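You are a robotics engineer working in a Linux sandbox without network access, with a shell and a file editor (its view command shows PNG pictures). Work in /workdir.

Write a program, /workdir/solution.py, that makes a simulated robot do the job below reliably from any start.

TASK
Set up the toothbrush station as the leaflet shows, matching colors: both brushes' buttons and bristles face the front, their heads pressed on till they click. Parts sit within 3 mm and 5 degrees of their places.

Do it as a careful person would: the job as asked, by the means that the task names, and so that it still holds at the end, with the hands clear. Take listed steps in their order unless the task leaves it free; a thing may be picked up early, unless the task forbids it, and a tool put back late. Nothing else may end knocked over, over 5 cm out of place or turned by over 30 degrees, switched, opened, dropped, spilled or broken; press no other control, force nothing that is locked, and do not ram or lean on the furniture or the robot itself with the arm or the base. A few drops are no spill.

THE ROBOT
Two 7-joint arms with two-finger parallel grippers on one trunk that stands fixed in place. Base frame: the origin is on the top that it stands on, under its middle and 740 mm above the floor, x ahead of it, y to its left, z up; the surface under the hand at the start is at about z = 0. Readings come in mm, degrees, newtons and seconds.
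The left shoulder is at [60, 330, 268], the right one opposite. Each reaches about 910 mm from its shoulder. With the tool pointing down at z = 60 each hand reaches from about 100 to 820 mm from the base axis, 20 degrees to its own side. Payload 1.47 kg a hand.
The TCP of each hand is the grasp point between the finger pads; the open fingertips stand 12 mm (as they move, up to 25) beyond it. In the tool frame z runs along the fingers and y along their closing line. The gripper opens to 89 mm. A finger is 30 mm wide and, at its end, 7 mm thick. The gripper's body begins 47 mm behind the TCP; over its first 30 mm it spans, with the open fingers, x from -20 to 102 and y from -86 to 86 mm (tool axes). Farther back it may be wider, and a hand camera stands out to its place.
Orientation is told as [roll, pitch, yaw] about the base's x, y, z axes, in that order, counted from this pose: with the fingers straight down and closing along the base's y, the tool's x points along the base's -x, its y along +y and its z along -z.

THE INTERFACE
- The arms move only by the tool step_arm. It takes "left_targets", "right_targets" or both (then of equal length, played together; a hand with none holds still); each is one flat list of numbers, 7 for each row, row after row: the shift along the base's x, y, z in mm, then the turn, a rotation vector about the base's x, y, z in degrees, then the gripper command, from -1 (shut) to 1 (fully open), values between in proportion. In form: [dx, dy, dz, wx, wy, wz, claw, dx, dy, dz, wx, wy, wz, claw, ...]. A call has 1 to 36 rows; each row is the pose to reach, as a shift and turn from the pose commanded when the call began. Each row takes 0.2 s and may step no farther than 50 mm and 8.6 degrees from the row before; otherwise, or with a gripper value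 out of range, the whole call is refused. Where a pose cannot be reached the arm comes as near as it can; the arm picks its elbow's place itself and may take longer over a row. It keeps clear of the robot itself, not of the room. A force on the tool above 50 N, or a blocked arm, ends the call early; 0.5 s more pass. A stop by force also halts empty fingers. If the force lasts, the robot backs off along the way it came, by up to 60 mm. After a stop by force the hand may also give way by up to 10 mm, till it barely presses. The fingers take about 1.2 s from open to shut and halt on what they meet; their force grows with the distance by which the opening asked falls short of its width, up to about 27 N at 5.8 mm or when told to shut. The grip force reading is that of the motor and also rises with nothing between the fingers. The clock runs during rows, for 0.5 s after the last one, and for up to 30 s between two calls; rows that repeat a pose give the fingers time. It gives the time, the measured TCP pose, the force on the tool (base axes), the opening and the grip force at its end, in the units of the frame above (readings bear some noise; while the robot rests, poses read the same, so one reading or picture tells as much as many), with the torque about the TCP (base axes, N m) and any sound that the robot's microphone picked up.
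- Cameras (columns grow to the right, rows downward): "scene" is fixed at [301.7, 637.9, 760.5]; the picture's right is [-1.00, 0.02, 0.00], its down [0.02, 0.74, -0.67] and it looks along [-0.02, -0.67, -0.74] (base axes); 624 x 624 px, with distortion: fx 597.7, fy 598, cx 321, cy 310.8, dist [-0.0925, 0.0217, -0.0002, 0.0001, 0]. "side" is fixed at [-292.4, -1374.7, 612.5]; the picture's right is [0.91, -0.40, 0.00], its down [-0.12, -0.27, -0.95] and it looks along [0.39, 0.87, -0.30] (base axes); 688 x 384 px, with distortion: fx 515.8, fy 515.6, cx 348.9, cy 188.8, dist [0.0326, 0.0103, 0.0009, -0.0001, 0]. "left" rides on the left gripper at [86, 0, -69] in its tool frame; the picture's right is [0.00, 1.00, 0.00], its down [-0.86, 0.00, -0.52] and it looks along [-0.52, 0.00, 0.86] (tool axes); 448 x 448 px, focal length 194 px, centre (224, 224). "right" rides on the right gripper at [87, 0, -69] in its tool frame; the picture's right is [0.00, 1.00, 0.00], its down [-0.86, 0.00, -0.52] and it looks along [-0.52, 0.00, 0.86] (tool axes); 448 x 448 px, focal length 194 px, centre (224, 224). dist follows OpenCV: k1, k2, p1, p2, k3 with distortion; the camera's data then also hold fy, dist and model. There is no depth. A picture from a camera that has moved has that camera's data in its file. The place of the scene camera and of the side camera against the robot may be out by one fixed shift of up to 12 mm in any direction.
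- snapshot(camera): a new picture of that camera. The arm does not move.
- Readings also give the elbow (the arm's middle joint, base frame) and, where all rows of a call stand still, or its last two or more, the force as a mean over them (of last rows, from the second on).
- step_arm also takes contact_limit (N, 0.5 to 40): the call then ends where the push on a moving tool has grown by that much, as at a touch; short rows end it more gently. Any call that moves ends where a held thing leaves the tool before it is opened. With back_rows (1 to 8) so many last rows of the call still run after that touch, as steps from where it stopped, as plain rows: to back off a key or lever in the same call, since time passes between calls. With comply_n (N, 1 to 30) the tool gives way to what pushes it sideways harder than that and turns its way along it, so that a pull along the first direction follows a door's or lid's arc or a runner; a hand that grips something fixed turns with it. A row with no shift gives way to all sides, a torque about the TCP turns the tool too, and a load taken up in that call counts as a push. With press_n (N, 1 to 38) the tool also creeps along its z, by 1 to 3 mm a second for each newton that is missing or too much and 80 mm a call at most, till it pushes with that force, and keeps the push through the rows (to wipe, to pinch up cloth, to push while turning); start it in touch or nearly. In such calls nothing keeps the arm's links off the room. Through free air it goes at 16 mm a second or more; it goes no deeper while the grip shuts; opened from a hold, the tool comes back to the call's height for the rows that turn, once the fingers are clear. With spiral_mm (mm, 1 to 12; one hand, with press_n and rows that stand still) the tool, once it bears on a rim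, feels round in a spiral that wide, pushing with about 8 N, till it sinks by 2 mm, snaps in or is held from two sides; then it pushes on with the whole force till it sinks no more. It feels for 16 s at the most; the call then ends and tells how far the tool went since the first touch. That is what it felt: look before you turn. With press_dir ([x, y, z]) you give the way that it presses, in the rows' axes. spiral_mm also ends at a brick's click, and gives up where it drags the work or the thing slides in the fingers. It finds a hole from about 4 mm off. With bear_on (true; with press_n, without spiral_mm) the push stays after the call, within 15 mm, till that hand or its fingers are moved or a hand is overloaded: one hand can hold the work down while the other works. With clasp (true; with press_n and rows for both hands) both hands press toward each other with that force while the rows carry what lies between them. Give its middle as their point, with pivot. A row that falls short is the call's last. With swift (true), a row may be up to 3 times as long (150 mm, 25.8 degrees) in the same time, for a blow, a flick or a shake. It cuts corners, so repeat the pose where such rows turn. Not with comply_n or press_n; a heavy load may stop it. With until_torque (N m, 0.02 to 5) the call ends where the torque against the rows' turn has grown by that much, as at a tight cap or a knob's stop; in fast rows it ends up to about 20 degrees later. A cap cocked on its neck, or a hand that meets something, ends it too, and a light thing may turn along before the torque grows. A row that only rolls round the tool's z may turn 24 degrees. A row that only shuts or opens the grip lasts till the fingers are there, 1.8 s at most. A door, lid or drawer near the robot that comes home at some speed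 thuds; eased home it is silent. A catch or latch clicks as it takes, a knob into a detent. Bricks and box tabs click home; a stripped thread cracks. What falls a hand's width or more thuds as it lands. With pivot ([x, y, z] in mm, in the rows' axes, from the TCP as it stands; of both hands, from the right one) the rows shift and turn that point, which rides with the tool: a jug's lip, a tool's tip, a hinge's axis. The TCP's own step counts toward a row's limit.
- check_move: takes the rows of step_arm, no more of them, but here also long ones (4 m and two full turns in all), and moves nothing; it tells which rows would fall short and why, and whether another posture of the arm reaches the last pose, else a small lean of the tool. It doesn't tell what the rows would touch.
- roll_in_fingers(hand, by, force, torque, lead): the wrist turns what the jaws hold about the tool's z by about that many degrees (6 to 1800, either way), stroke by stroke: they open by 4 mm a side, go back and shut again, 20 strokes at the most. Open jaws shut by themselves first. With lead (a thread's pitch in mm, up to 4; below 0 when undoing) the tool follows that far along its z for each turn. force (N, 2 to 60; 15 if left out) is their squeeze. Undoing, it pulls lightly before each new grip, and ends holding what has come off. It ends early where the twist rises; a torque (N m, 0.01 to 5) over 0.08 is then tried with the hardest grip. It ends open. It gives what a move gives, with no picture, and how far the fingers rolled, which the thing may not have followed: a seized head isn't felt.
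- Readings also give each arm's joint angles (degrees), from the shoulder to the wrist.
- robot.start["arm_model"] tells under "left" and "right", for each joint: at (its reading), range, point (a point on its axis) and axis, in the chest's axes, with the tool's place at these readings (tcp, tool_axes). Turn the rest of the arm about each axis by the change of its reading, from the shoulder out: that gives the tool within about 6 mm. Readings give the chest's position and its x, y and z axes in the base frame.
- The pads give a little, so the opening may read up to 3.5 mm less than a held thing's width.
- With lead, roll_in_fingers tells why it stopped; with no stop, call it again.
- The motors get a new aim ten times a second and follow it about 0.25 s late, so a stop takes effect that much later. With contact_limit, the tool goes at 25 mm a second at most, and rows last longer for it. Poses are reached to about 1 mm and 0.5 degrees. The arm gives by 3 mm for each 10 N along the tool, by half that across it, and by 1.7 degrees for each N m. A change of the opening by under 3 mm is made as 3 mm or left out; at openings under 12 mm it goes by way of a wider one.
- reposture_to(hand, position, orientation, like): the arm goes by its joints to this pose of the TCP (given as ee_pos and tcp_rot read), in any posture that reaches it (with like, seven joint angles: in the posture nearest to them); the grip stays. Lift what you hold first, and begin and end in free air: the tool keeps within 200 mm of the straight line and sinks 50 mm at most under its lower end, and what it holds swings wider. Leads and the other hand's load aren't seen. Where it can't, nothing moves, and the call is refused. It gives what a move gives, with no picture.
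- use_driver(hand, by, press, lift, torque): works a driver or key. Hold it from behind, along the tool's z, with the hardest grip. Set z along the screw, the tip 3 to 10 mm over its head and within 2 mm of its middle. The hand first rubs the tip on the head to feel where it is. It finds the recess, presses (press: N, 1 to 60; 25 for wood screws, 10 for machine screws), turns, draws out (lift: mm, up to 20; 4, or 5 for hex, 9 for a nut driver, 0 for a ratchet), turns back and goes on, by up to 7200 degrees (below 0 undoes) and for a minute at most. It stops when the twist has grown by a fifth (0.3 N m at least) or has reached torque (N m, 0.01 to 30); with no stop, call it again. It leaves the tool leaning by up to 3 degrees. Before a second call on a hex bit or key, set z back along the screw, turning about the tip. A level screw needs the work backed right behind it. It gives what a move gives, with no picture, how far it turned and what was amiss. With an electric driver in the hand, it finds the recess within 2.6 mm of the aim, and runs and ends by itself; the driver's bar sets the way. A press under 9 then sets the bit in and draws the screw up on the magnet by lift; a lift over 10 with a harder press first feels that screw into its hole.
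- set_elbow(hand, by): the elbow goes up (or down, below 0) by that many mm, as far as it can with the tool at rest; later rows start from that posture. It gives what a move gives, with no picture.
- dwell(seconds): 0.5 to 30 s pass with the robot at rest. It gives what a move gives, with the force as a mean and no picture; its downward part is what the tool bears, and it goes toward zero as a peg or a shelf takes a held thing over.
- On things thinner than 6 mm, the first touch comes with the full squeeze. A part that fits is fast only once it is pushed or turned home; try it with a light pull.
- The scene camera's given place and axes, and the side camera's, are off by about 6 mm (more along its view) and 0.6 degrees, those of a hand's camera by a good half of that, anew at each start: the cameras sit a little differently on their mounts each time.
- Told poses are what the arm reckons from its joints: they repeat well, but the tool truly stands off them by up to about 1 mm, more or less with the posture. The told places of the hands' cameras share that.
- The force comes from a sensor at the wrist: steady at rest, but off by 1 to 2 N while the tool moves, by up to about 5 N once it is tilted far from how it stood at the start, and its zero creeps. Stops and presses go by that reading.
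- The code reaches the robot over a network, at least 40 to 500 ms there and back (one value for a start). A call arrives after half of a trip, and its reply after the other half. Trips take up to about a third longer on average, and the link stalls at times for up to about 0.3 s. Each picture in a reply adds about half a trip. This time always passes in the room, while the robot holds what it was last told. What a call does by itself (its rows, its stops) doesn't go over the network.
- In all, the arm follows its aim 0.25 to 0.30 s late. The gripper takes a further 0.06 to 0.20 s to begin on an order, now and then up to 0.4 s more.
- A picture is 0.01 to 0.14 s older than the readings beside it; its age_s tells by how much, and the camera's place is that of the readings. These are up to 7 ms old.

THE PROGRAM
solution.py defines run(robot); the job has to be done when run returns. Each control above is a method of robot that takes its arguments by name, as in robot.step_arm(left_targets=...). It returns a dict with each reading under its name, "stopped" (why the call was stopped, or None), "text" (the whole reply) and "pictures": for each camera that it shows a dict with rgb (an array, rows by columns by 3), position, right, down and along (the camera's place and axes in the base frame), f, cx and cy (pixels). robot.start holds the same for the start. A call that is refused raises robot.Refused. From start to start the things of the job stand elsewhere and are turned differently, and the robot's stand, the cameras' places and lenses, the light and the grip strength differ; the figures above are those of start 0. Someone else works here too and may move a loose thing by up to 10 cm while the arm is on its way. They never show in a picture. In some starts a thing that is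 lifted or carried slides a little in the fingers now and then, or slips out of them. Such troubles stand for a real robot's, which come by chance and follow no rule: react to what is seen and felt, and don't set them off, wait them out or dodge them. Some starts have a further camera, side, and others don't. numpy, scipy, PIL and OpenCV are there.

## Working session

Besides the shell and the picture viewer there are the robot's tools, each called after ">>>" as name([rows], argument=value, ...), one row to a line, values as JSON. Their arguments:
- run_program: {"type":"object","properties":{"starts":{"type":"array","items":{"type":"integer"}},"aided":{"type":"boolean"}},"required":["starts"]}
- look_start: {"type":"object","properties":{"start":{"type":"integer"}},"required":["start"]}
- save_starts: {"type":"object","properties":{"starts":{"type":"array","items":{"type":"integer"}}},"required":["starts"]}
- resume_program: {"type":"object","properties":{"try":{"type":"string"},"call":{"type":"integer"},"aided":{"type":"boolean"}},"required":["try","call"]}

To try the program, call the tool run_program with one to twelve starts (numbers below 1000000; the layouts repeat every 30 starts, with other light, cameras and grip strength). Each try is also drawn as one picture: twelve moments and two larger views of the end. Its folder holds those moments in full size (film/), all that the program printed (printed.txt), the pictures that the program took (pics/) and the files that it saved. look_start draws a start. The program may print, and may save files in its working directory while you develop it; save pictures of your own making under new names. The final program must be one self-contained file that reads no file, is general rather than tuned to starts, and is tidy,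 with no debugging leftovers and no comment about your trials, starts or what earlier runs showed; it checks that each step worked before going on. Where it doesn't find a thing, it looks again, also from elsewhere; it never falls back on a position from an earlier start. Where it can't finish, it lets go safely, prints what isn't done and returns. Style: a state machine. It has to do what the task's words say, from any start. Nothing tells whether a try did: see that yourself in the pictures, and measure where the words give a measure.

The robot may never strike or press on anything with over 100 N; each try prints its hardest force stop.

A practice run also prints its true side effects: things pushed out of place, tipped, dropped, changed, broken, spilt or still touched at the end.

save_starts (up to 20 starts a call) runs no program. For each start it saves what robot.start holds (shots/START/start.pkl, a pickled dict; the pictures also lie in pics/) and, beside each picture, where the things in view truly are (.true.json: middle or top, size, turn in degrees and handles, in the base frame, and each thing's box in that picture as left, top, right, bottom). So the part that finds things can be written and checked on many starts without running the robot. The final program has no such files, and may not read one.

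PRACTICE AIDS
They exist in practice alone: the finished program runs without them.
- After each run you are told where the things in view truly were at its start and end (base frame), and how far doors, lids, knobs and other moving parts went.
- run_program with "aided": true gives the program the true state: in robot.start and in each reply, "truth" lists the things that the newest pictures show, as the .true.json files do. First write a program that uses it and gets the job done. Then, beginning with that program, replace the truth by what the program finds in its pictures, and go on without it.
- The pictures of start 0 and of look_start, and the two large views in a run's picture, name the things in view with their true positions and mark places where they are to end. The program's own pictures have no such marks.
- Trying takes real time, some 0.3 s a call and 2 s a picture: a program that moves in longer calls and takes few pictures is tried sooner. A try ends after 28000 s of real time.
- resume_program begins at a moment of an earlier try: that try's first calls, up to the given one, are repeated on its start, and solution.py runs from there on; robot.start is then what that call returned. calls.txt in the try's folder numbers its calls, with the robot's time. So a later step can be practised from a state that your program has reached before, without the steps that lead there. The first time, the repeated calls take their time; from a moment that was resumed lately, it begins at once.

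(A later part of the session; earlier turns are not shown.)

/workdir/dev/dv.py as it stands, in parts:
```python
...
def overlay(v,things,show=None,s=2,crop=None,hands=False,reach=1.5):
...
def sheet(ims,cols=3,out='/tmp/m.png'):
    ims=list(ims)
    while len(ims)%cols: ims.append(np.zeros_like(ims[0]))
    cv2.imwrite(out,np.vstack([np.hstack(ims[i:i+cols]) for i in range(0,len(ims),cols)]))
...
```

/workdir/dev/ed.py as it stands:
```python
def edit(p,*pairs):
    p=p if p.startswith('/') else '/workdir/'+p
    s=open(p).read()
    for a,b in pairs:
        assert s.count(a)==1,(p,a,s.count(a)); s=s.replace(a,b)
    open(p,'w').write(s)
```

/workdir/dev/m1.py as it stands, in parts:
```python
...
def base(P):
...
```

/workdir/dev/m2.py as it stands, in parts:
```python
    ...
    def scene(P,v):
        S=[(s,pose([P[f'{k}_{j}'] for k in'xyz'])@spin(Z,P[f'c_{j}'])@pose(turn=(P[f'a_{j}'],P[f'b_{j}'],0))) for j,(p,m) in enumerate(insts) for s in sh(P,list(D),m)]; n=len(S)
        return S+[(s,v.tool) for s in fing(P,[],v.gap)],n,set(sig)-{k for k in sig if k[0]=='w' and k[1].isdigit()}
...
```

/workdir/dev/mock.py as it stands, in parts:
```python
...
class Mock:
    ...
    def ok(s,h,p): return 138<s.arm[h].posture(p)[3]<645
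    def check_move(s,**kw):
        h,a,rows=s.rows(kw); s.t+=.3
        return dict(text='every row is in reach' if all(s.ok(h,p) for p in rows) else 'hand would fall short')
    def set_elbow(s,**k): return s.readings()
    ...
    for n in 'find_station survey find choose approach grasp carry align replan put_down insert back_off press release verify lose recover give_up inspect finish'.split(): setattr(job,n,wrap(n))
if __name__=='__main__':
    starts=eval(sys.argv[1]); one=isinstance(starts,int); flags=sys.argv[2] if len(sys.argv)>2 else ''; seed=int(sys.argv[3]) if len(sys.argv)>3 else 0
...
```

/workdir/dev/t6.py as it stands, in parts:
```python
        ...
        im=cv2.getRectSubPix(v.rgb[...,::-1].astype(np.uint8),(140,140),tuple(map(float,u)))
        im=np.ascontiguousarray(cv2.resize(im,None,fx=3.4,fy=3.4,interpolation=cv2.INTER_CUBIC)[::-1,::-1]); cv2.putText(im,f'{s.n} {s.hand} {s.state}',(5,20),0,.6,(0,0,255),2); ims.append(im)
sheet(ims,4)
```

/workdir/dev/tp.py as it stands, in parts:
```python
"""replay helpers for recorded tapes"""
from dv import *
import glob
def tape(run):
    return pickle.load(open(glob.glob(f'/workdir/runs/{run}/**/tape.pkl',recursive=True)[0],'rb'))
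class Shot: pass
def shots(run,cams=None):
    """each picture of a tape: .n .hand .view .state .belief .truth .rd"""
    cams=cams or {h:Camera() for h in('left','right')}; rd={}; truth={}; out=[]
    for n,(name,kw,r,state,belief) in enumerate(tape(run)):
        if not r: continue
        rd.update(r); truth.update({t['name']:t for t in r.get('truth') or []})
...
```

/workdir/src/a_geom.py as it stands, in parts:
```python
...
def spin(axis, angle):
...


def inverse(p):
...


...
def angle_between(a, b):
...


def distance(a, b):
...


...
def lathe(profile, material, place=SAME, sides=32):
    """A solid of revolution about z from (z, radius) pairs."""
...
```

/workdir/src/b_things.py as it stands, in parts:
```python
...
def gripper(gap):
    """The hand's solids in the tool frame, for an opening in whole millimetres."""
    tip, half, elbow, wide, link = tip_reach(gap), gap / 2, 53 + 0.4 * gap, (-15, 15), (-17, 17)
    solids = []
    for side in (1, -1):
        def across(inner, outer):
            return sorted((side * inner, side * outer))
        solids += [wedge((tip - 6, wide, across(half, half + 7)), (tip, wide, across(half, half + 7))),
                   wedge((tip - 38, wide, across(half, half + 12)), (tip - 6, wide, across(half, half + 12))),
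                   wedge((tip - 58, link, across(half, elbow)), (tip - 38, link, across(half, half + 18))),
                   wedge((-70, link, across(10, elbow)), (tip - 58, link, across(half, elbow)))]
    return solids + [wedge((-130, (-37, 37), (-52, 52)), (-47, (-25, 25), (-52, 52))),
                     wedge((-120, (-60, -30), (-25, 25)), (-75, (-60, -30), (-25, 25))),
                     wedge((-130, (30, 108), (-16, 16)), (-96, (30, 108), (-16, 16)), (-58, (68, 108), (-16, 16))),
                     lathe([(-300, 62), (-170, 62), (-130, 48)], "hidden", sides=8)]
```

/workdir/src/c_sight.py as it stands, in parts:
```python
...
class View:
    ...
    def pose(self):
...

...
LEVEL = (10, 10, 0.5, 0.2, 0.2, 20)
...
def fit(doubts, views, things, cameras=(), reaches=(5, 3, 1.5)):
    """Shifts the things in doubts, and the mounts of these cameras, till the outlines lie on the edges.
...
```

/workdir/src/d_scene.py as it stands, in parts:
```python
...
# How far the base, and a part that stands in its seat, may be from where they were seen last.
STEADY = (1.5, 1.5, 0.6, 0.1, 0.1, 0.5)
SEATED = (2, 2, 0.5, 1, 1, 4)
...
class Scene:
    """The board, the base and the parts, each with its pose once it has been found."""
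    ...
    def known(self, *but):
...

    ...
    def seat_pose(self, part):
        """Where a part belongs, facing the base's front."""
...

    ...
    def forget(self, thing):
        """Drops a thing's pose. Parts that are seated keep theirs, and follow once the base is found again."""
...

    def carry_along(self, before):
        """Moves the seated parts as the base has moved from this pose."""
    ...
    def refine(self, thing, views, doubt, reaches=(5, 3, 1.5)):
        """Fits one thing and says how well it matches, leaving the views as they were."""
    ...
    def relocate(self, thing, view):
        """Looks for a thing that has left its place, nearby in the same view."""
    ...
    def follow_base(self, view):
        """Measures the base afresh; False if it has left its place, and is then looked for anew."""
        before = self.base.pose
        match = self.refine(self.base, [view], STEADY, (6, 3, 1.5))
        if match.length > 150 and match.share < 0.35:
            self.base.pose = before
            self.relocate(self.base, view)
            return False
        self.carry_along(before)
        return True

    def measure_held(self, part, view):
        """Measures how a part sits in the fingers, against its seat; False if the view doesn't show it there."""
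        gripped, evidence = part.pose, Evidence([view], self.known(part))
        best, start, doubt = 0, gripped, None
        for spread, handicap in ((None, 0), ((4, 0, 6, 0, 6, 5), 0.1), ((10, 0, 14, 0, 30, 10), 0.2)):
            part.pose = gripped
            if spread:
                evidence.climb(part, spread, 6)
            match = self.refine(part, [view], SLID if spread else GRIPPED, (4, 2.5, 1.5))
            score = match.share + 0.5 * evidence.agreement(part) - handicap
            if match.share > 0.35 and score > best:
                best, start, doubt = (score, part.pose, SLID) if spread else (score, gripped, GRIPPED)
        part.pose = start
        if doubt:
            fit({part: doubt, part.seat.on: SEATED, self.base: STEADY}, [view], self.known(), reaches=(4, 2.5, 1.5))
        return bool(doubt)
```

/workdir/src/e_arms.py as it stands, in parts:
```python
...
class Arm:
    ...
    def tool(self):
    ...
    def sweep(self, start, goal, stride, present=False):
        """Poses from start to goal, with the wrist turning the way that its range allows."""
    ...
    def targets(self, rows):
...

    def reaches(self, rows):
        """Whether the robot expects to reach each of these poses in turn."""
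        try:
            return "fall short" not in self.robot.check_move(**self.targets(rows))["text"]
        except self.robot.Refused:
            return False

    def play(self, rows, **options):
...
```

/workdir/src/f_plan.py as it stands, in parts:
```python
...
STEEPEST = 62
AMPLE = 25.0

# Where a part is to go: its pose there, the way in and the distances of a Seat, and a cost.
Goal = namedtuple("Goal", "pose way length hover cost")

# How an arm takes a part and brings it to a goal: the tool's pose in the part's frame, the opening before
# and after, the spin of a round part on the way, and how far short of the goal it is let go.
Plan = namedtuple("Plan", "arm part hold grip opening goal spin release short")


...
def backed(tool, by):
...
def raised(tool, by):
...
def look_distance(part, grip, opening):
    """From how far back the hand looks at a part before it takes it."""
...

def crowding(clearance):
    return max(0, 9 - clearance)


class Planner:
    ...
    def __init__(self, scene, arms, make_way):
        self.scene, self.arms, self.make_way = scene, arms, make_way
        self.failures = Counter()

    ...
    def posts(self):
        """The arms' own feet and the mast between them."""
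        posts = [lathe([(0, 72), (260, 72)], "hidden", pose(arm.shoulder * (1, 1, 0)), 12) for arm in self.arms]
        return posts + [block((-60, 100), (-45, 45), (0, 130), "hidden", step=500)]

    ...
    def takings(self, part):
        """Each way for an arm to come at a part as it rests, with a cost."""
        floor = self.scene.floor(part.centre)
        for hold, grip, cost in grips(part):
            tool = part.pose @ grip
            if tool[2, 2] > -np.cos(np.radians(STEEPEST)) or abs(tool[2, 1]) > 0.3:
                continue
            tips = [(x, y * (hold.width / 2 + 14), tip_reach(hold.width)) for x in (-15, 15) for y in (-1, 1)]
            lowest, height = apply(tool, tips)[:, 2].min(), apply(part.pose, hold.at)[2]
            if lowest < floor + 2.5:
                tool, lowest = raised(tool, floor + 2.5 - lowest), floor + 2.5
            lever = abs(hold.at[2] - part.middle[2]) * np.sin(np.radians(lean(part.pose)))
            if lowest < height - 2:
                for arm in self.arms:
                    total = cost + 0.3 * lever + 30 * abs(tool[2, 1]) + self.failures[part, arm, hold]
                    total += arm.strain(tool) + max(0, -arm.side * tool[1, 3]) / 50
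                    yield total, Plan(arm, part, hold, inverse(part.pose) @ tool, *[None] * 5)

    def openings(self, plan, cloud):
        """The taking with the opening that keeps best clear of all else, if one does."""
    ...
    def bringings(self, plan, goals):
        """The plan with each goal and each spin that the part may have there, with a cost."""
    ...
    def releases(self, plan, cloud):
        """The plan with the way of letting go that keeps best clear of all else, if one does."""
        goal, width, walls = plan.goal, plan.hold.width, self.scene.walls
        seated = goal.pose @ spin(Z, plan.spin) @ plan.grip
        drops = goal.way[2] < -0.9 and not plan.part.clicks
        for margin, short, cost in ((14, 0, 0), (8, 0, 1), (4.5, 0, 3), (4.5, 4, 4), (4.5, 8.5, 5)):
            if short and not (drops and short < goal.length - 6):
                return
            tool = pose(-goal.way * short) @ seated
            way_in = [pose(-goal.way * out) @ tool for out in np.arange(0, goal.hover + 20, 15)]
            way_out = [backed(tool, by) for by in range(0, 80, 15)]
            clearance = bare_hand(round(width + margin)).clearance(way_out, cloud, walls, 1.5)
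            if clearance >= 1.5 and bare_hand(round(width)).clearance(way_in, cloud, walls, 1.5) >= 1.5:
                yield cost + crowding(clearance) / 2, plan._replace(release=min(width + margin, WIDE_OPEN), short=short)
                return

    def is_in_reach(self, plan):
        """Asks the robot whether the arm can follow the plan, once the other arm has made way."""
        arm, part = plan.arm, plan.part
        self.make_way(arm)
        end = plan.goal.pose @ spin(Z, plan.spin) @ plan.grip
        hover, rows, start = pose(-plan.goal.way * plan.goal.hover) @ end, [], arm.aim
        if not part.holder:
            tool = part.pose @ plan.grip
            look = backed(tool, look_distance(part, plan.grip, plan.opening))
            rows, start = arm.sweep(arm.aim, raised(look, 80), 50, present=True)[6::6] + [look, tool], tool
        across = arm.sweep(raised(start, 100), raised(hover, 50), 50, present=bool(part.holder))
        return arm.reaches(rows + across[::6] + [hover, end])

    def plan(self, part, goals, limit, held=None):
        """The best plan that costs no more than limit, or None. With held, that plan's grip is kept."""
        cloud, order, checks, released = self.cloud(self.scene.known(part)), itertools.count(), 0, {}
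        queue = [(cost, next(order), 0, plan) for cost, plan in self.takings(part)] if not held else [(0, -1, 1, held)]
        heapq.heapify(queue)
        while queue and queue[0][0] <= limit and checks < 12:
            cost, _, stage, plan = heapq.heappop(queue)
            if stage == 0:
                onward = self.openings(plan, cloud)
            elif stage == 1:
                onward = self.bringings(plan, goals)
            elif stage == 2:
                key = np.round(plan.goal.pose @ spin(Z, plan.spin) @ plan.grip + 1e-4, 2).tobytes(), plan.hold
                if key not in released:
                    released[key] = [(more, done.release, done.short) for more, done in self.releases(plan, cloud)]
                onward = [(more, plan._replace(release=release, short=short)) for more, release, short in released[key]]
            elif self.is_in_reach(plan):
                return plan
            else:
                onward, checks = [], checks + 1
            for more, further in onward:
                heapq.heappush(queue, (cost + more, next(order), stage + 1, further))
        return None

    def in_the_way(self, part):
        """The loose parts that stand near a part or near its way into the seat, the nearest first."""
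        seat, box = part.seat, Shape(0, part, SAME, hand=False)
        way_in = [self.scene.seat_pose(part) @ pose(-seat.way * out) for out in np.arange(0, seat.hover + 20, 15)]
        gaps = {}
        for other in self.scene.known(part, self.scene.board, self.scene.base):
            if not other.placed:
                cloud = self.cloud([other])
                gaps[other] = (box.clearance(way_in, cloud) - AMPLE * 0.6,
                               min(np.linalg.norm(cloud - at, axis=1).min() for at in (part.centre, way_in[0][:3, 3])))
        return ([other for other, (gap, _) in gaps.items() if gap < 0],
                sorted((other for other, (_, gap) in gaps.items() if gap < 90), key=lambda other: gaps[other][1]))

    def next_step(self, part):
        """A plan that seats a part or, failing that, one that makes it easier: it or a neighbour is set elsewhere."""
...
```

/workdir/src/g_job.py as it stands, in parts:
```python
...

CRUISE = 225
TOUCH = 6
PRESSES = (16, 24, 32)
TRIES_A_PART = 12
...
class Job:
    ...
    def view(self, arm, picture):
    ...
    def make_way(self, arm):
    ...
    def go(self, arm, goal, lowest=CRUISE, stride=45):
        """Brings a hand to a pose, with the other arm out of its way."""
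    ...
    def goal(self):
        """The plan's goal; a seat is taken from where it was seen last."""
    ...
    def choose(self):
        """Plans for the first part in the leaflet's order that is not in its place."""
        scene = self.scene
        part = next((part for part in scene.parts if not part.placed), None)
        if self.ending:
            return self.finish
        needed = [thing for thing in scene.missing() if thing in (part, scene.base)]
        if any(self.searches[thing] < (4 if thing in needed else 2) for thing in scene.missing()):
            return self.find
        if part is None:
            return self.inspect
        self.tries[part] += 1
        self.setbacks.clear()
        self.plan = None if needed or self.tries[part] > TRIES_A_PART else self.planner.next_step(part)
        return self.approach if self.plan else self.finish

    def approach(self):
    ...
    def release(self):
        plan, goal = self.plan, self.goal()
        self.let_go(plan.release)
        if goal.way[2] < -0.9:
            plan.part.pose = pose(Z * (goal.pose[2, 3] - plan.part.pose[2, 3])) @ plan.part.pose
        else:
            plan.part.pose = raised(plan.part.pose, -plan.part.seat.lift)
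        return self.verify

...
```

```bash
cd /workdir; sed -n '38,75p' runs/016_start9/printed.txt | cut -c1-330; echo; sed -n '38,50p' runs/016_start0/printed.txt | cut -c1-330
```

```text
      #19 l rows 21 lim None at [330.2, 470.7, 380.2] [-0.2, 0.0, 50.0] miss [0.2 0.7 0.2] F [0.0, 0.1, -0.1] gap 88.8 elb 530 J7 -141  
   49   243 CHOOSE    0.2s drawer right hold z10 pick [  0.    0.3   0.   75.4 508.7] place [  0.1   0.2   0.1  56.3 405.9] open 32 rel 30 short 0 SEAT
      #21 r rows 25 lim None at [206.4, 235.9, 205.5] [-0.1, 0.3, -0.2] miss [ 0.6  0.2 93.9] F [-0.2, 0.1, -0.7] gap 32.3 elb 516 J7 -107  
   55   266 APPROACH  0.0s drawer err [-0.1  0.7 -0.4] yaw 0.0 lean 0.3/0 | base err [0.5 0.6 0.2] yaw 0.1 lean 0.2/0
   55   266 RECOVER   0.0s 
      #22 check right hand would fall short: row 1, 2, 3 (row 1: the arm would meet the other arm; short by 91.0 mm and 0.0 degrees; another posture of the arm reaches the last pose)
      #23 check right hand would fall short: row 1, 2, 3, 4, 5, 6, 7, 8, 9 (row 1: the arm would meet the other arm; short by 3.0 mm and 44.0 degrees; another posture of the arm reaches the last pose)
      #24 check right hand would fall short: row 1, 2, 3 (row 1: the arm would meet the other arm; short by 94.0 mm and 0.0 degrees; another posture of the arm reaches the last pose)
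      #25 check right hand would fall short: row 1, 2, 3, 4, 5, 6, 7, 8, 9 (row 1: the arm would meet the other arm; short by 4.0 mm and 44.0 degrees; another posture of the arm reaches the last pose)
      #26 check right hand would fall short: row 1, 2, 3, 4 (row 1: the arm would meet the other arm; short by 95.0 mm and 10.0 degrees; another posture of the arm reaches the last pose)
      #27 check right hand would fall short: row 1, 2, 3, 4, 5, 6, 7, 8, 9 (row 1: the arm would meet the other arm; short by 5.0 mm and 43.0 degrees; another posture of the arm reaches the last pose)
      #28 check right hand would fall short: row 1, 2, 3, 4, 5, 6, 7, 8, 9 (row 1: the arm would meet the other arm; short by 5.0 mm and 43.0 degrees; another posture of the arm reaches the last pose)
      #29 check right hand would fall short: row 1, 2, 3 (row 1: the arm would meet the other arm; short by 94.0 mm and 10.0 degrees; another posture of the arm reaches the last pose)
      #30 check right hand would fall short: row 1, 2, 3 (row 1: the arm would meet the other arm; short by 91.0 mm and 0.0 degrees; another posture of the arm reaches the last pose)
      #31 check right hand would fall short: row 1, 2, 3, 4, 5, 6, 7, 8, 9 (row 1: the arm would meet the other arm; short by 3.0 mm and 44.0 degrees; another posture of the arm reaches the last pose)
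      #32 check right hand would fall short: row 1, 2, 3 (row 1: the arm would meet the other arm; short by 94.0 mm and 0.0 degrees; another posture of the arm reaches the last pose)
      #33 check right hand would fall short: row 1, 2, 3, 4, 5, 6, 7, 8, 9 (row 1: the arm would meet the other arm; short by 4.0 mm and 44.0 degrees; another posture of the arm reaches the last pose)
      #34 check right hand would fall short: row 1, 2, 3, 4 (row 1: the arm would meet the other arm; short by 95.0 mm and 10.0 degrees; another posture of the arm reaches the last pose)
      #35 check right hand would fall short: row 1, 2, 3, 4, 5, 6, 7, 8, 9 (row 1: the arm would meet the other arm; short by 5.0 mm and 43.0 degrees; another posture of the arm reaches the last pose)
      #36 check right hand would fall short: row 1, 2, 3, 4, 5, 6, 7, 8, 9 (row 1: the arm would meet the other arm; short by 5.0 mm and 43.0 degrees; another posture of the arm reaches the last pose)
      #37 check right hand would fall short: row 1, 2, 3 (row 1: the arm would meet the other arm; short by 94.0 mm and 10.0 degrees; another posture of the arm reaches the last pose)
      #38 check right hand would fall short: row 1, 2, 3, 4, 5 (row 1: the arm would meet the other arm; short by 91.0 mm and 0.0 degrees; another posture of the arm reaches the last pose)
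      #39 check right hand would fall short: row 1, 2, 3, 4, 5, 6, 7, 8, 9 (row 1: the arm would meet the other arm; short by 3.0 mm and 44.0 degrees; another posture of the arm reaches the last pose)
      #40 check right hand would fall short: row 1, 2, 3, 4, 5 (row 1: the arm would meet the other arm; short by 91.0 mm and 0.0 degrees; another posture of the arm reaches the last pose)
      #41 check right hand would fall short: row 1, 2, 3, 4, 5, 6, 7, 8, 9 (row 1: the arm would meet the other arm; short by 3.0 mm and 44.0 degrees; another posture of the arm reaches the last pose)
      #42 check right hand would fall short: row 1, 2, 3, 4, 5 (row 1: the arm would meet the other arm; short by 91.0 mm and 0.0 degrees; no clear posture reaches the last pose from here; it does with the tool turned by [-4.0, 14.0, 0.0] degrees about the base axes)
      #43 check right hand would fall short: row 1, 2, 3, 4, 5, 6, 7, 8, 9 (row 1: the arm would meet the other arm; short by 3.0 mm and 44.0 degrees; another posture of the arm reaches the last pose)
      #44 check right hand would fall short: row 1, 2, 3, 4, 5, 6 (row 1: the arm would meet the other arm; short by 91.0 mm and 0.0 degrees; another posture of the arm reaches the last pose)
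      #45 check right hand would fall short: row 1, 2, 3, 4, 5, 6, 7, 8, 9, 10 (row 1: the arm would meet the other arm; short by 3.0 mm and 44.0 degrees; another posture of the arm reaches the last pose)
      #46 check right hand would fall short: row 1, 2, 3, 4, 5, 6, 7, 8, 9, 10, 11 (row 1: the arm would meet the other arm; short by 3.0 mm and 44.0 degrees; another posture of the arm reaches the last pose)
      #47 check right hand would fall short: row 1, 2, 3, 4, 5, 6 (row 1: the arm would meet the other arm; short by 91.0 mm and 0.0 degrees; another posture of the arm reaches the last pose)
      #48 check right hand would fall short: row 1, 2, 3, 4, 5, 6, 7, 8, 9, 10 (row 1: the arm would meet the other arm; short by 3.0 mm and 44.0 degrees; another posture of the arm reaches the last pose)
      #49 check right hand would fall short: row 1, 2, 3, 4, 5, 6, 7, 8, 9, 10, 11 (row 1: the arm would meet the other arm; short by 3.0 mm and 44.0 degrees; another posture of the arm reaches the last pose)
   55   352 CHOOSE    1.4s 
      #50 r rows 22 lim None at [329.2, -470.2, 379.7] [0.2, -0.1, -49.8] miss [-0.8 -0.2 -0.3] F [0.0, 0.0, 0.1] gap 32.3 elb 463 J7 -116  
Not in place: drawer, sand timer, green head, yellow head, cover, cup, pink handle, blue handle, blue head, pink head
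   63   370 FINISH    0.0s 

      #19 l rows 22 lim None at [330.1, 469.7, 379.4] [0.0, 0.0, 49.9] miss [ 0.1 -0.3 -0.6] F [-0.1, -0.1, -0.1] gap 88.8 elb 516 J7 -133  
   56   271 CHOOSE    0.2s drawer right hold z10 pick [   0.4   -7.2 -130.1  211.5  425.8] place [ -0.1   0.2  -0.1  54.3 295.2] open 32 rel 30 short 0 SEAT
      #21 r rows 23 lim None at [156.0, 167.4, 112.3] [5.1, 4.8, -130.0] miss [-0.1  0.1  0.1] F [0.1, 0.1, 0.3] gap 31.9 elb 527 J7 53  
      #22 picture right 
   63   300 APPROACH  0.1s drawer err [-1.5  0.1 -1.8] yaw -0.2 lean 7.2/7 | base err [ 0.4 -0.  -0.9] yaw -0.1 lean 0.2/0
        fits drawer:0.76/782
      #23 r rows 4 lim None at [160.9, 167.7, 63.0] [5.2, 4.8, -130.0] miss [-0.   0.4  0.3] F [0.1, 0.1, 0.2] gap 31.9 elb 509 J7 58  
      #24 r rows 7 lim 6 at [164.1, 167.6, 37.4] [5.1, 4.8, -130.0] miss [ 0.   0.  -0.4] F [0.1, 0.2, 0.1] gap 31.9 elb 499 J7 60  
      #25 r rows 1 lim None at [164.0, 167.3, 37.4] [4.9, 5.2, -130.1] miss [-0.1 -0.3 -0.4] F [-0.1, 0.0, 0.1] gap 16.0 elb 500 J7 60  
   69   325 GRASP     0.0s drawer err [-0.6  0.  -2.2] yaw -0.3 lean 7.3/6 | base err [ 0.4 -0.  -0.9] yaw -0.1 lean 0.2/0
      #26 r rows 24 lim None at [186.3, -29.9, 61.9] [-0.2, 0.1, -0.2] miss [ 0.3 -0.2 -0.1] F [0.3, 0.1, -0.4] gap 16.0 elb 516 J7 -76  
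   75   336 CARRY     0.0s 
      #27 picture right 
```

```bash
cd /workdir/dev; export OMP_NUM_THREADS=1; cat > show.py <<'EOF'
"""python show.py RUN n1 n2 ... : pictures of a tape with the beliefs that followed drawn in"""
from tp import *
import re
def mounts(run,cams):
    m=[eval(l.split('mounts')[1]) for l in open(f'/workdir/runs/{run}/printed.txt') if l.strip().startswith('mounts')]
    cams['right'].mount,cams['left'].mount=map(np.array,m[min(1,len(m)-1)])
class Hand:
    def __init__(s,n): s.name=n
def scene_of(belief):
    sc=Scene()
    for t in [sc.board,sc.base]+sc.parts:
        t.pose,h,t.placed=belief[t.name]; t.holder=h and Hand(h)
        if h: t.pivot=np.array(t.holds[0].at,float)
    return sc
if __name__=='__main__':
    run=sys.argv[1]; S,cams=shots(run); mounts(run,cams); ims=[]; raw='raw' in sys.argv; sca=next((float(a[1:]) for a in sys.argv if a[0]=='x'),2)
    for s in S:
        if str(s.n) in sys.argv[2:]:
            sc=scene_of(s.belief)
            im=overlay(s.view,sc.known(),s=2) if not raw else np.ascontiguousarray(cv2.resize(s.view.rgb[::-1,::-1,::-1].astype(np.uint8),None,fx=2,fy=2,interpolation=cv2.INTER_CUBIC))
            im=cv2.resize(im,None,fx=sca/2,fy=sca/2,interpolation=cv2.INTER_AREA); cv2.putText(im,f'{s.n} {s.hand} {s.state}',(5,20),0,.6,(0,0,255),2); ims.append(im)
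    sheet(ims,min(len(ims),max(1,int(2000/448/sca))))
EOF
python show.py 016_start0 22 27 32 x1.45
```

```text
(no output)
```

View /tmp/m.png

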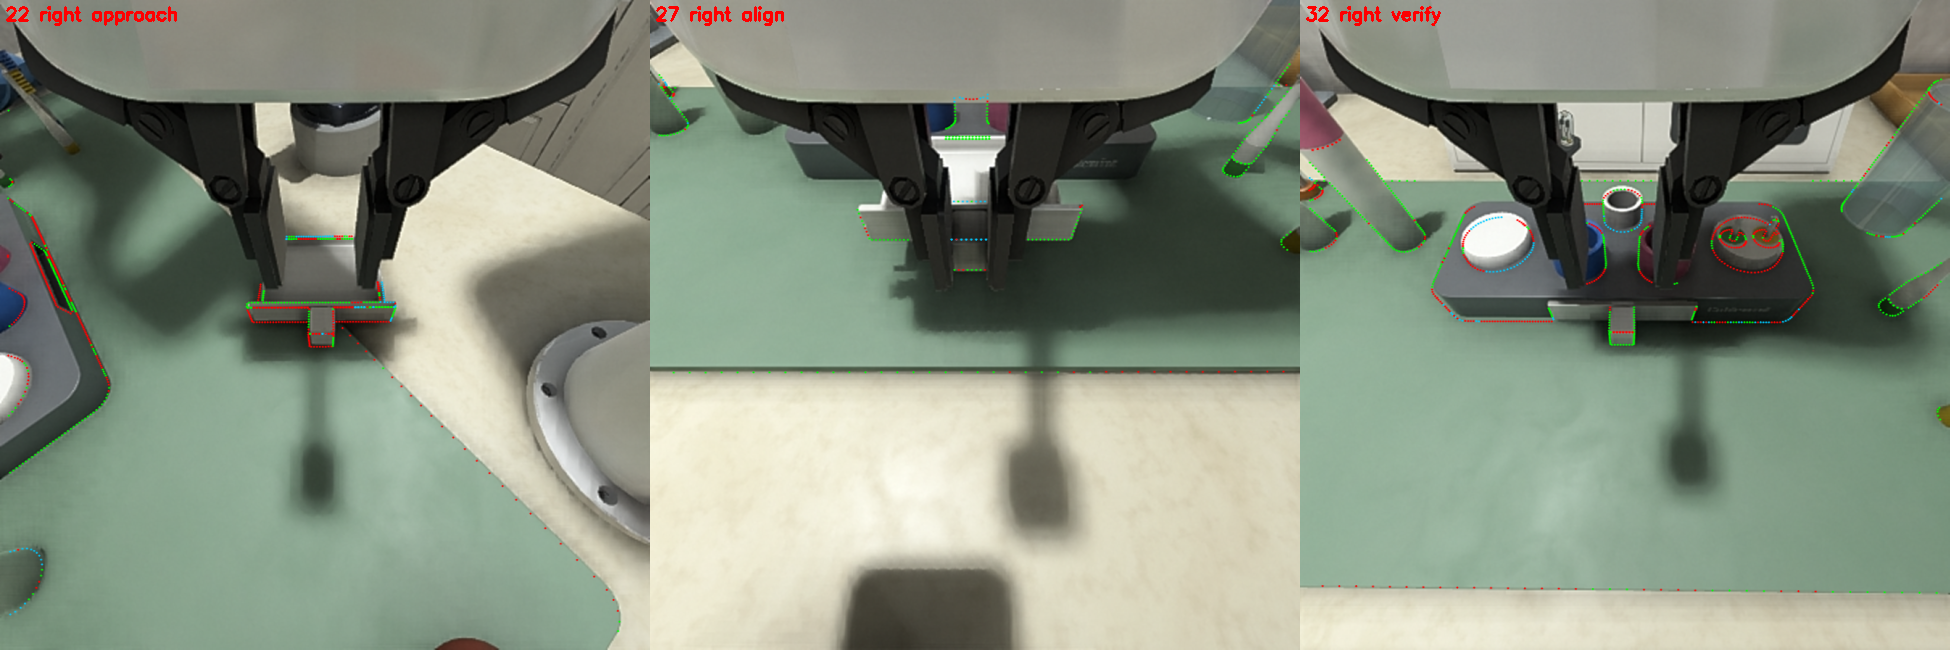

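```bash
cd /workdir/dev; export OMP_NUM_THREADS=1; cat > t10.py <<'EOF'
from show import *
S,cams=shots('016_start0'); mounts('016_start0',cams); ims=[]
for s in S:
    if s.n in (27,12): ims.append(overlay(s.view,scene_of(S[-1].belief).known(),s=4,hands=True,crop=(0,220,250,448)))
sheet(ims,2)
EOF
python t10.py
```

```text
(no output)
```

View /tmp/m.png

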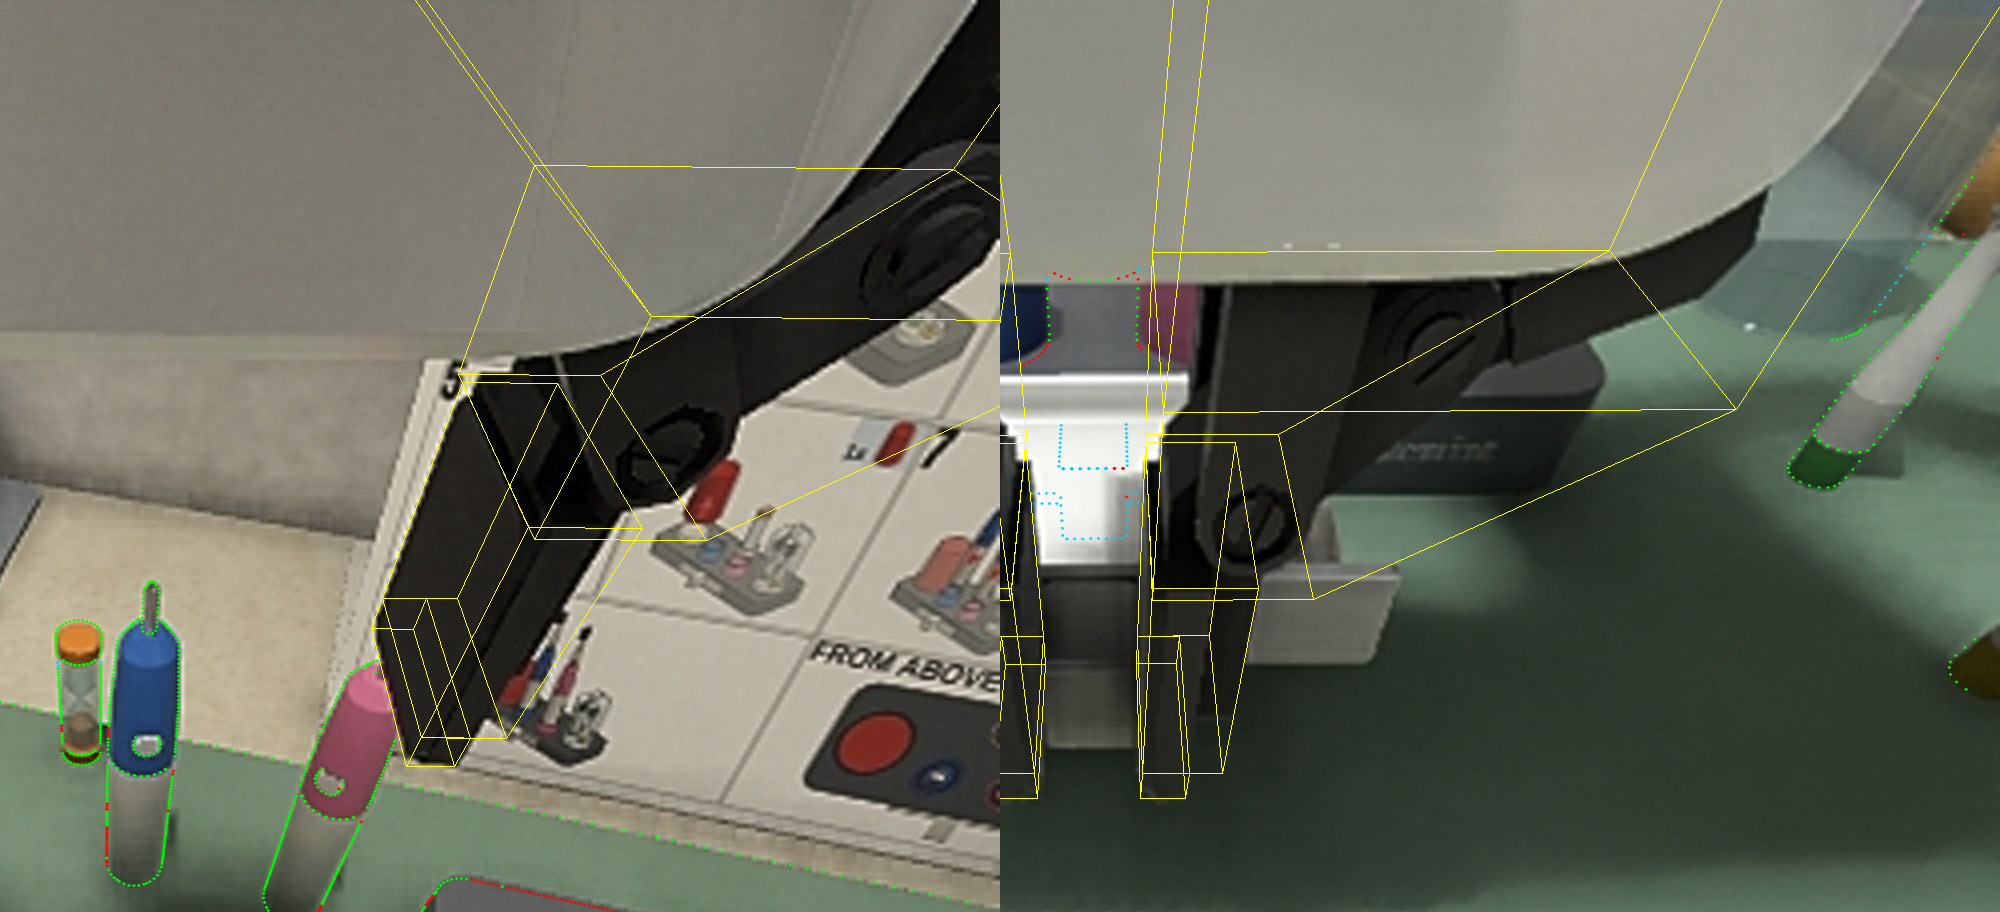

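```bash
cd /workdir/dev; export OMP_NUM_THREADS=1; python - <<'EOF'
from ed import edit
edit('src/b_things.py',('(-47, (-25, 25), (-52, 52))','(-47, (-26.5, 26.5), (-52, 52))'))
edit('src/e_arms.py',
('''    def reaches(self, rows):
        """Whether the robot expects to reach each of these poses in turn."""
        try:
            return "fall short" not in self.robot.check_move(**self.targets(rows))["text"]
        except self.robot.Refused:
            return False
''','''    def reachable(self, rows):
        """How many of these poses, one after the other, the robot expects to reach."""
        try:
            short = re.search(r"fall short\\D*(\\d+)", self.robot.check_move(**self.targets(rows))["text"])
        except self.robot.Refused:
            return len(rows) - 1
        return int(short[1]) - 1 if short else len(rows)
'''))
s=open('/workdir/src/f_plan.py').read()
a=s.index('    def is_in_reach('); b=s.index('    def in_the_way(')
s=s[:a]+'''    def is_in_reach(self, plan):
        """Asks the robot whether the arm can follow a plan, and remembers the end of it that can't be reached."""
        arm, part, end = plan.arm, plan.part, plan.end
        start = arm.aim if part.holder else part.pose @ plan.grip
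        keys = [(arm, fingerprint(tool)) for tool in (start, end)]
        if self.out_of_reach.intersection(keys):
            return False
        self.make_way(arm)
        hover, fetch = pose(-plan.goal.way * plan.goal.hover) @ end, []
        if not part.holder:
            look = backed(start, look_distance(part, plan.grip, plan.opening))
            above = raised(look, max(0, CRUISE - look[2, 3]))
            fetch = arm.sweep(arm.aim, above, 50, present=True)[5::5] + [above, look, start, raised(start, 100)]
        rows = fetch + arm.sweep(raised(start, 100), raised(hover, 50), 50, bool(part.holder))[5::5] + [hover, end]
        reached = arm.reachable(rows)
        if reached < len(rows):
            self.out_of_reach.add(keys[reached >= len(fetch)])
        return reached == len(rows)

    def plan(self, part, goals, limit, held=None):
        """The best plan that costs no more than limit, or None. With held, that plan's grip is kept."""
        cloud, order, released = self.cloud(self.scene.known(part)), itertools.count(), {}
        queue = [(cost, next(order), 0, plan) for cost, plan in self.takings(part)] if not held else [(0, -1, 1, held)]
        heapq.heapify(queue)
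        self.out_of_reach.clear()
        while queue and queue[0][0] <= limit and len(self.out_of_reach) < 60:
            cost, _, stage, plan = heapq.heappop(queue)
            if stage == 0:
                onward = self.openings(plan, cloud)
            elif stage == 1:
                onward = self.bringings(plan, goals)
            elif stage == 2:
                key = fingerprint(plan.end), plan.hold
                if key not in released:
                    released[key] = [(more, done.release, done.short) for more, done in self.releases(plan, cloud)]
                onward = [(more, plan._replace(release=release, short=short)) for more, release, short in released[key]]
            elif self.is_in_reach(plan):
                return plan
            else:
                onward = []
            for more, further in onward:
                heapq.heappush(queue, (cost + more, next(order), stage + 1, further))
        return None

'''+s[b:]
open('/workdir/src/f_plan.py','w').write(s)
edit('src/f_plan.py',
('''# How an arm takes a part and brings it to a goal: the tool's pose in the part's frame, the opening before
# and after, the spin of a round part on the way, and how far short of the goal it is let go.
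Plan = namedtuple("Plan", "arm part hold grip opening goal spin release short")
''','''
class Plan(namedtuple("Plan", "arm part hold grip opening goal spin release short")):
    """How an arm takes a part and brings it to a goal.

    The grip is the tool's pose in the part's frame. The fingers are at opening before and at release after.
    A round part may be given a spin on the way, and a part may be let go short of its goal.
    """

    @property
    def end(self):
        return self.goal.pose @ spin(Z, self.spin) @ self.grip
'''),
('AMPLE = 25.0\n','AMPLE = 25.0\nCRUISE = 225\n'),
('''def crowding(''','''def fingerprint(tool):
    return tuple(np.round(tool[:3] * (8, 8, 8, 0.2) + 0.01).flat)


def crowding('''),
('self.failures = Counter()','self.failures, self.out_of_reach = Counter(), set()'),
('''        seated = goal.pose @ spin(Z, plan.spin) @ plan.grip
''',''),('pose(-goal.way * short) @ seated','pose(-goal.way * short) @ plan.end'),
('max(0, -arm.side * tool[1, 3]) / 50','max(0, -arm.side * tool[1, 3]) / 40'),
('''        posts = [lathe([(0, 72), (260, 72)], "hidden", pose(arm.shoulder * (1, 1, 0)), 12) for arm in self.arms]
''','''        posts = [lathe([(0, 72), (330, 72)], "hidden", pose(arm.shoulder * (1, 1, 0)), 12) for arm in self.arms]
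'''))
edit('src/g_job.py',('CRUISE = 225\n',''),
('''        if goal.way[2] < -0.9:
            plan.part.pose = pose(Z * (goal.pose[2, 3] - plan.part.pose[2, 3])) @ plan.part.pose
        else:
            plan.part.pose = raised(plan.part.pose, -plan.part.seat.lift)
''','''        rest = self.scene.seat_pose(plan.part) if goal.length else goal.pose
        shift = (rest - plan.part.pose)[:3, 3]
        plan.part.pose = pose(shift * np.maximum(abs(goal.way), Z).round()) @ plan.part.pose
'''),
('''        self.plan = None if needed or self.tries[part] > TRIES_A_PART else self.planner.next_step(part)
        return self.approach if self.plan else self.finish
''','''        if needed or self.tries[part] > TRIES_A_PART:
            return self.finish
        self.plan = self.planner.next_step(part)
        if self.plan:
            return self.approach
        self.tries[part] += 4
        scene.forget(part)
        return self.find
'''))
edit('src/d_scene.py',('STEADY = (1.5, 1.5, 0.6, 0.1, 0.1, 0.5)','STEADY = (0.7, 0.7, 0.4, 0.05, 0.05, 0.2)'),
('''        before = self.base.pose
        match = self.refine(self.base, [view], STEADY, (6, 3, 1.5))
        if match.length > 150 and match.share < 0.35:
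            self.base.pose = before
            self.relocate(self.base, view)
            return False
        self.carry_along(before)
        return True
''','''        before = self.base.pose
        match = self.refine(self.base, [view], LEVEL, (6, 3, 1.5))
        shifted = max(distance(before, self.base.pose) / 1.8, angle_between(before, self.base.pose) / 0.8) > 1
        if match.length > 400 and match.share > 0.6 and shifted:
            self.carry_along(before)
            return True
        self.base.pose = before
        if match.length > 150 and match.share < 0.35:
            self.relocate(self.base, view)
            return False
        return True
'''),
('''"""Measures the base afresh; False if it has left its place, and is then looked for anew."""''','''"""Follows a small shift of the base; False if it has left its place, and is then looked for anew."""'''),
('''            fit({part: doubt, part.seat.on: SEATED, self.base: STEADY}, [view], self.known(), reaches=(4, 2.5, 1.5))
        return bool(doubt)
''','''            self.fit_against_seat(part, doubt, view)
        return bool(doubt)

    def fit_against_seat(self, part, doubt, view):
        """Fits a held part and its seat together. The base keeps its pose: what it seems to be off is the hand's."""
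        before = self.base.pose
        fit({part: doubt, part.seat.on: SEATED, self.base: STEADY}, [view], self.known(), reaches=(4, 2.5, 1.5))
        back, self.base.pose = before @ inverse(self.base.pose), before
        part.pose = inverse(view.tool) @ back @ view.tool @ part.pose
        if part.clicks:
            part.seat.on.pose = back @ part.seat.on.pose
'''))
edit('dev/mock.py',("return dict(text='every row is in reach' if all(s.ok(h,p) for p in rows) else 'hand would fall short')","bad=[i+1 for i,p in enumerate(rows) if not s.ok(h,p)]\n        return dict(text='every row is in reach' if not bad else 'hand would fall short: row %d'%bad[0])"))
EOF
for s in 1 8 16 29; do python mock.py $s | head -12 | cut -c1-260; done
```

```text
    0 find_station  0.5s 
   39 survey    10.4s base:0.3 drawer:2.5 sand timer:0.3 green head:0.1 yellow head:0.2 cover:0.2 cup:0.3 pink handle:0.2 blue handle:0.3 blue head:0.2 pink head:0.2
   39 choose     0.5s 
   54 find       0.8s base:0.3 drawer:0.7 sand timer:0.3 green head:0.1 yellow head:0.2 cover:0.2 cup:0.3 pink handle:0.2 blue handle:0.3 blue head:0.2 pink head:0.2
   60 choose     0.1s drawer right hold z10 pick [  -0.    -7.7 -121.   202.1  411. ] place [  -0.    -0.  -180.   228.5  325.4] open 32 rel 30 short 0 SEAT
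   66 approach   0.1s 
   71 grasp      0.0s 
   75 carry      0.0s 
   76 align      0.2s 
   82 insert     0.0s 
   85 release    0.0s 
   86 verify     0.1s 
    0 find_station  0.5s 
   39 survey    10.9s base:0.3 drawer:-- sand timer:0.3 green head:0.3 yellow head:0.2 cover:0.2 cup:0.3 pink handle:0.3 blue handle:0.3 blue head:0.2 pink head:0.2
   39 choose     0.0s 
   81 find       4.6s base:0.3 drawer:-- sand timer:0.3 green head:0.3 yellow head:0.2 cover:0.2 cup:0.3 pink handle:0.3 blue handle:0.3 blue head:0.2 pink head:0.2
   81 choose     0.0s 
  122 find       4.5s base:0.3 drawer:-- sand timer:0.3 green head:0.3 yellow head:0.2 cover:0.2 cup:0.3 pink handle:0.3 blue handle:0.3 blue head:0.2 pink head:0.2
  122 choose     0.0s 
  163 find       4.8s base:0.3 drawer:-- sand timer:0.3 green head:0.3 yellow head:0.2 cover:0.2 cup:0.3 pink handle:0.3 blue handle:0.3 blue head:0.2 pink head:0.2
  163 choose     0.0s 
  204 find       4.7s base:0.3 drawer:-- sand timer:0.3 green head:0.3 yellow head:0.2 cover:0.2 cup:0.3 pink handle:0.3 blue handle:0.3 blue head:0.2 pink head:0.2
  204 choose     0.0s 
Not in place: drawer, sand timer, green head, yellow head, cover, cup, pink handle, blue handle, blue head, pink head
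    0 find_station  0.5s 
   40 survey    12.0s base:0.7 drawer:301.6 sand timer:0.8 green head:0.8 yellow head:0.6 cover:0.8 cup:0.9 pink handle:0.8 blue handle:0.8 blue head:0.7 pink head:0.7
   40 choose     0.1s 
   57 find       1.6s base:0.7 drawer:61.9 sand timer:0.8 green head:0.8 yellow head:0.6 cover:0.8 cup:0.9 pink handle:0.8 blue handle:0.8 blue head:0.7 pink head:0.7
   57 choose     0.0s 
   72 find       1.0s base:0.7 drawer:0.7 sand timer:0.8 green head:0.8 yellow head:0.6 cover:0.8 cup:0.9 pink handle:0.8 blue handle:0.8 blue head:0.7 pink head:0.7
   73 choose     0.1s drawer right hold z10 pick [   0.    -5.5 -185.1  270.2  383.1] place [   0.     0.  -180.   223.3  289.8] open 32 rel 30 short 0 SEAT
   77 approach   0.1s 
   82 grasp      0.0s 
   86 carry      0.0s 
   87 align      0.2s 
   93 insert     0.0s 
    0 find_station  0.5s 
   40 survey    10.7s base:1.1 drawer:-- sand timer:1.2 green head:1.1 yellow head:1.1 cover:1.3 cup:1.1 pink handle:1.1 blue handle:1.1 blue head:1.2 pink head:1.1
   40 choose     0.0s 
   81 find       4.8s base:1.1 drawer:-- sand timer:1.2 green head:1.1 yellow head:1.1 cover:1.3 cup:1.1 pink handle:1.1 blue handle:1.1 blue head:1.2 pink head:1.1
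   81 choose     0.0s 
  122 find       4.5s base:1.1 drawer:-- sand timer:1.2 green head:1.1 yellow head:1.1 cover:1.3 cup:1.1 pink handle:1.1 blue handle:1.1 blue head:1.2 pink head:1.1
  122 choose     0.0s 
  163 find       4.7s base:1.1 drawer:-- sand timer:1.2 green head:1.1 yellow head:1.1 cover:1.3 cup:1.1 pink handle:1.1 blue handle:1.1 blue head:1.2 pink head:1.1
  163 choose     0.0s 
  204 find       4.8s base:1.1 drawer:322.1 sand timer:1.2 green head:1.1 yellow head:1.1 cover:1.3 cup:1.1 pink handle:1.1 blue handle:1.1 blue head:1.2 pink head:1.1
  204 choose     5.0s sand timer left hold z68 pick [ -0.   -0.    0.   37.9 443.1] place [ -0.   -0.   -0.   31.8 236.5] open 37.6 rel 35.6 short 0 ASIDE
  213 approach   0.1s 
```

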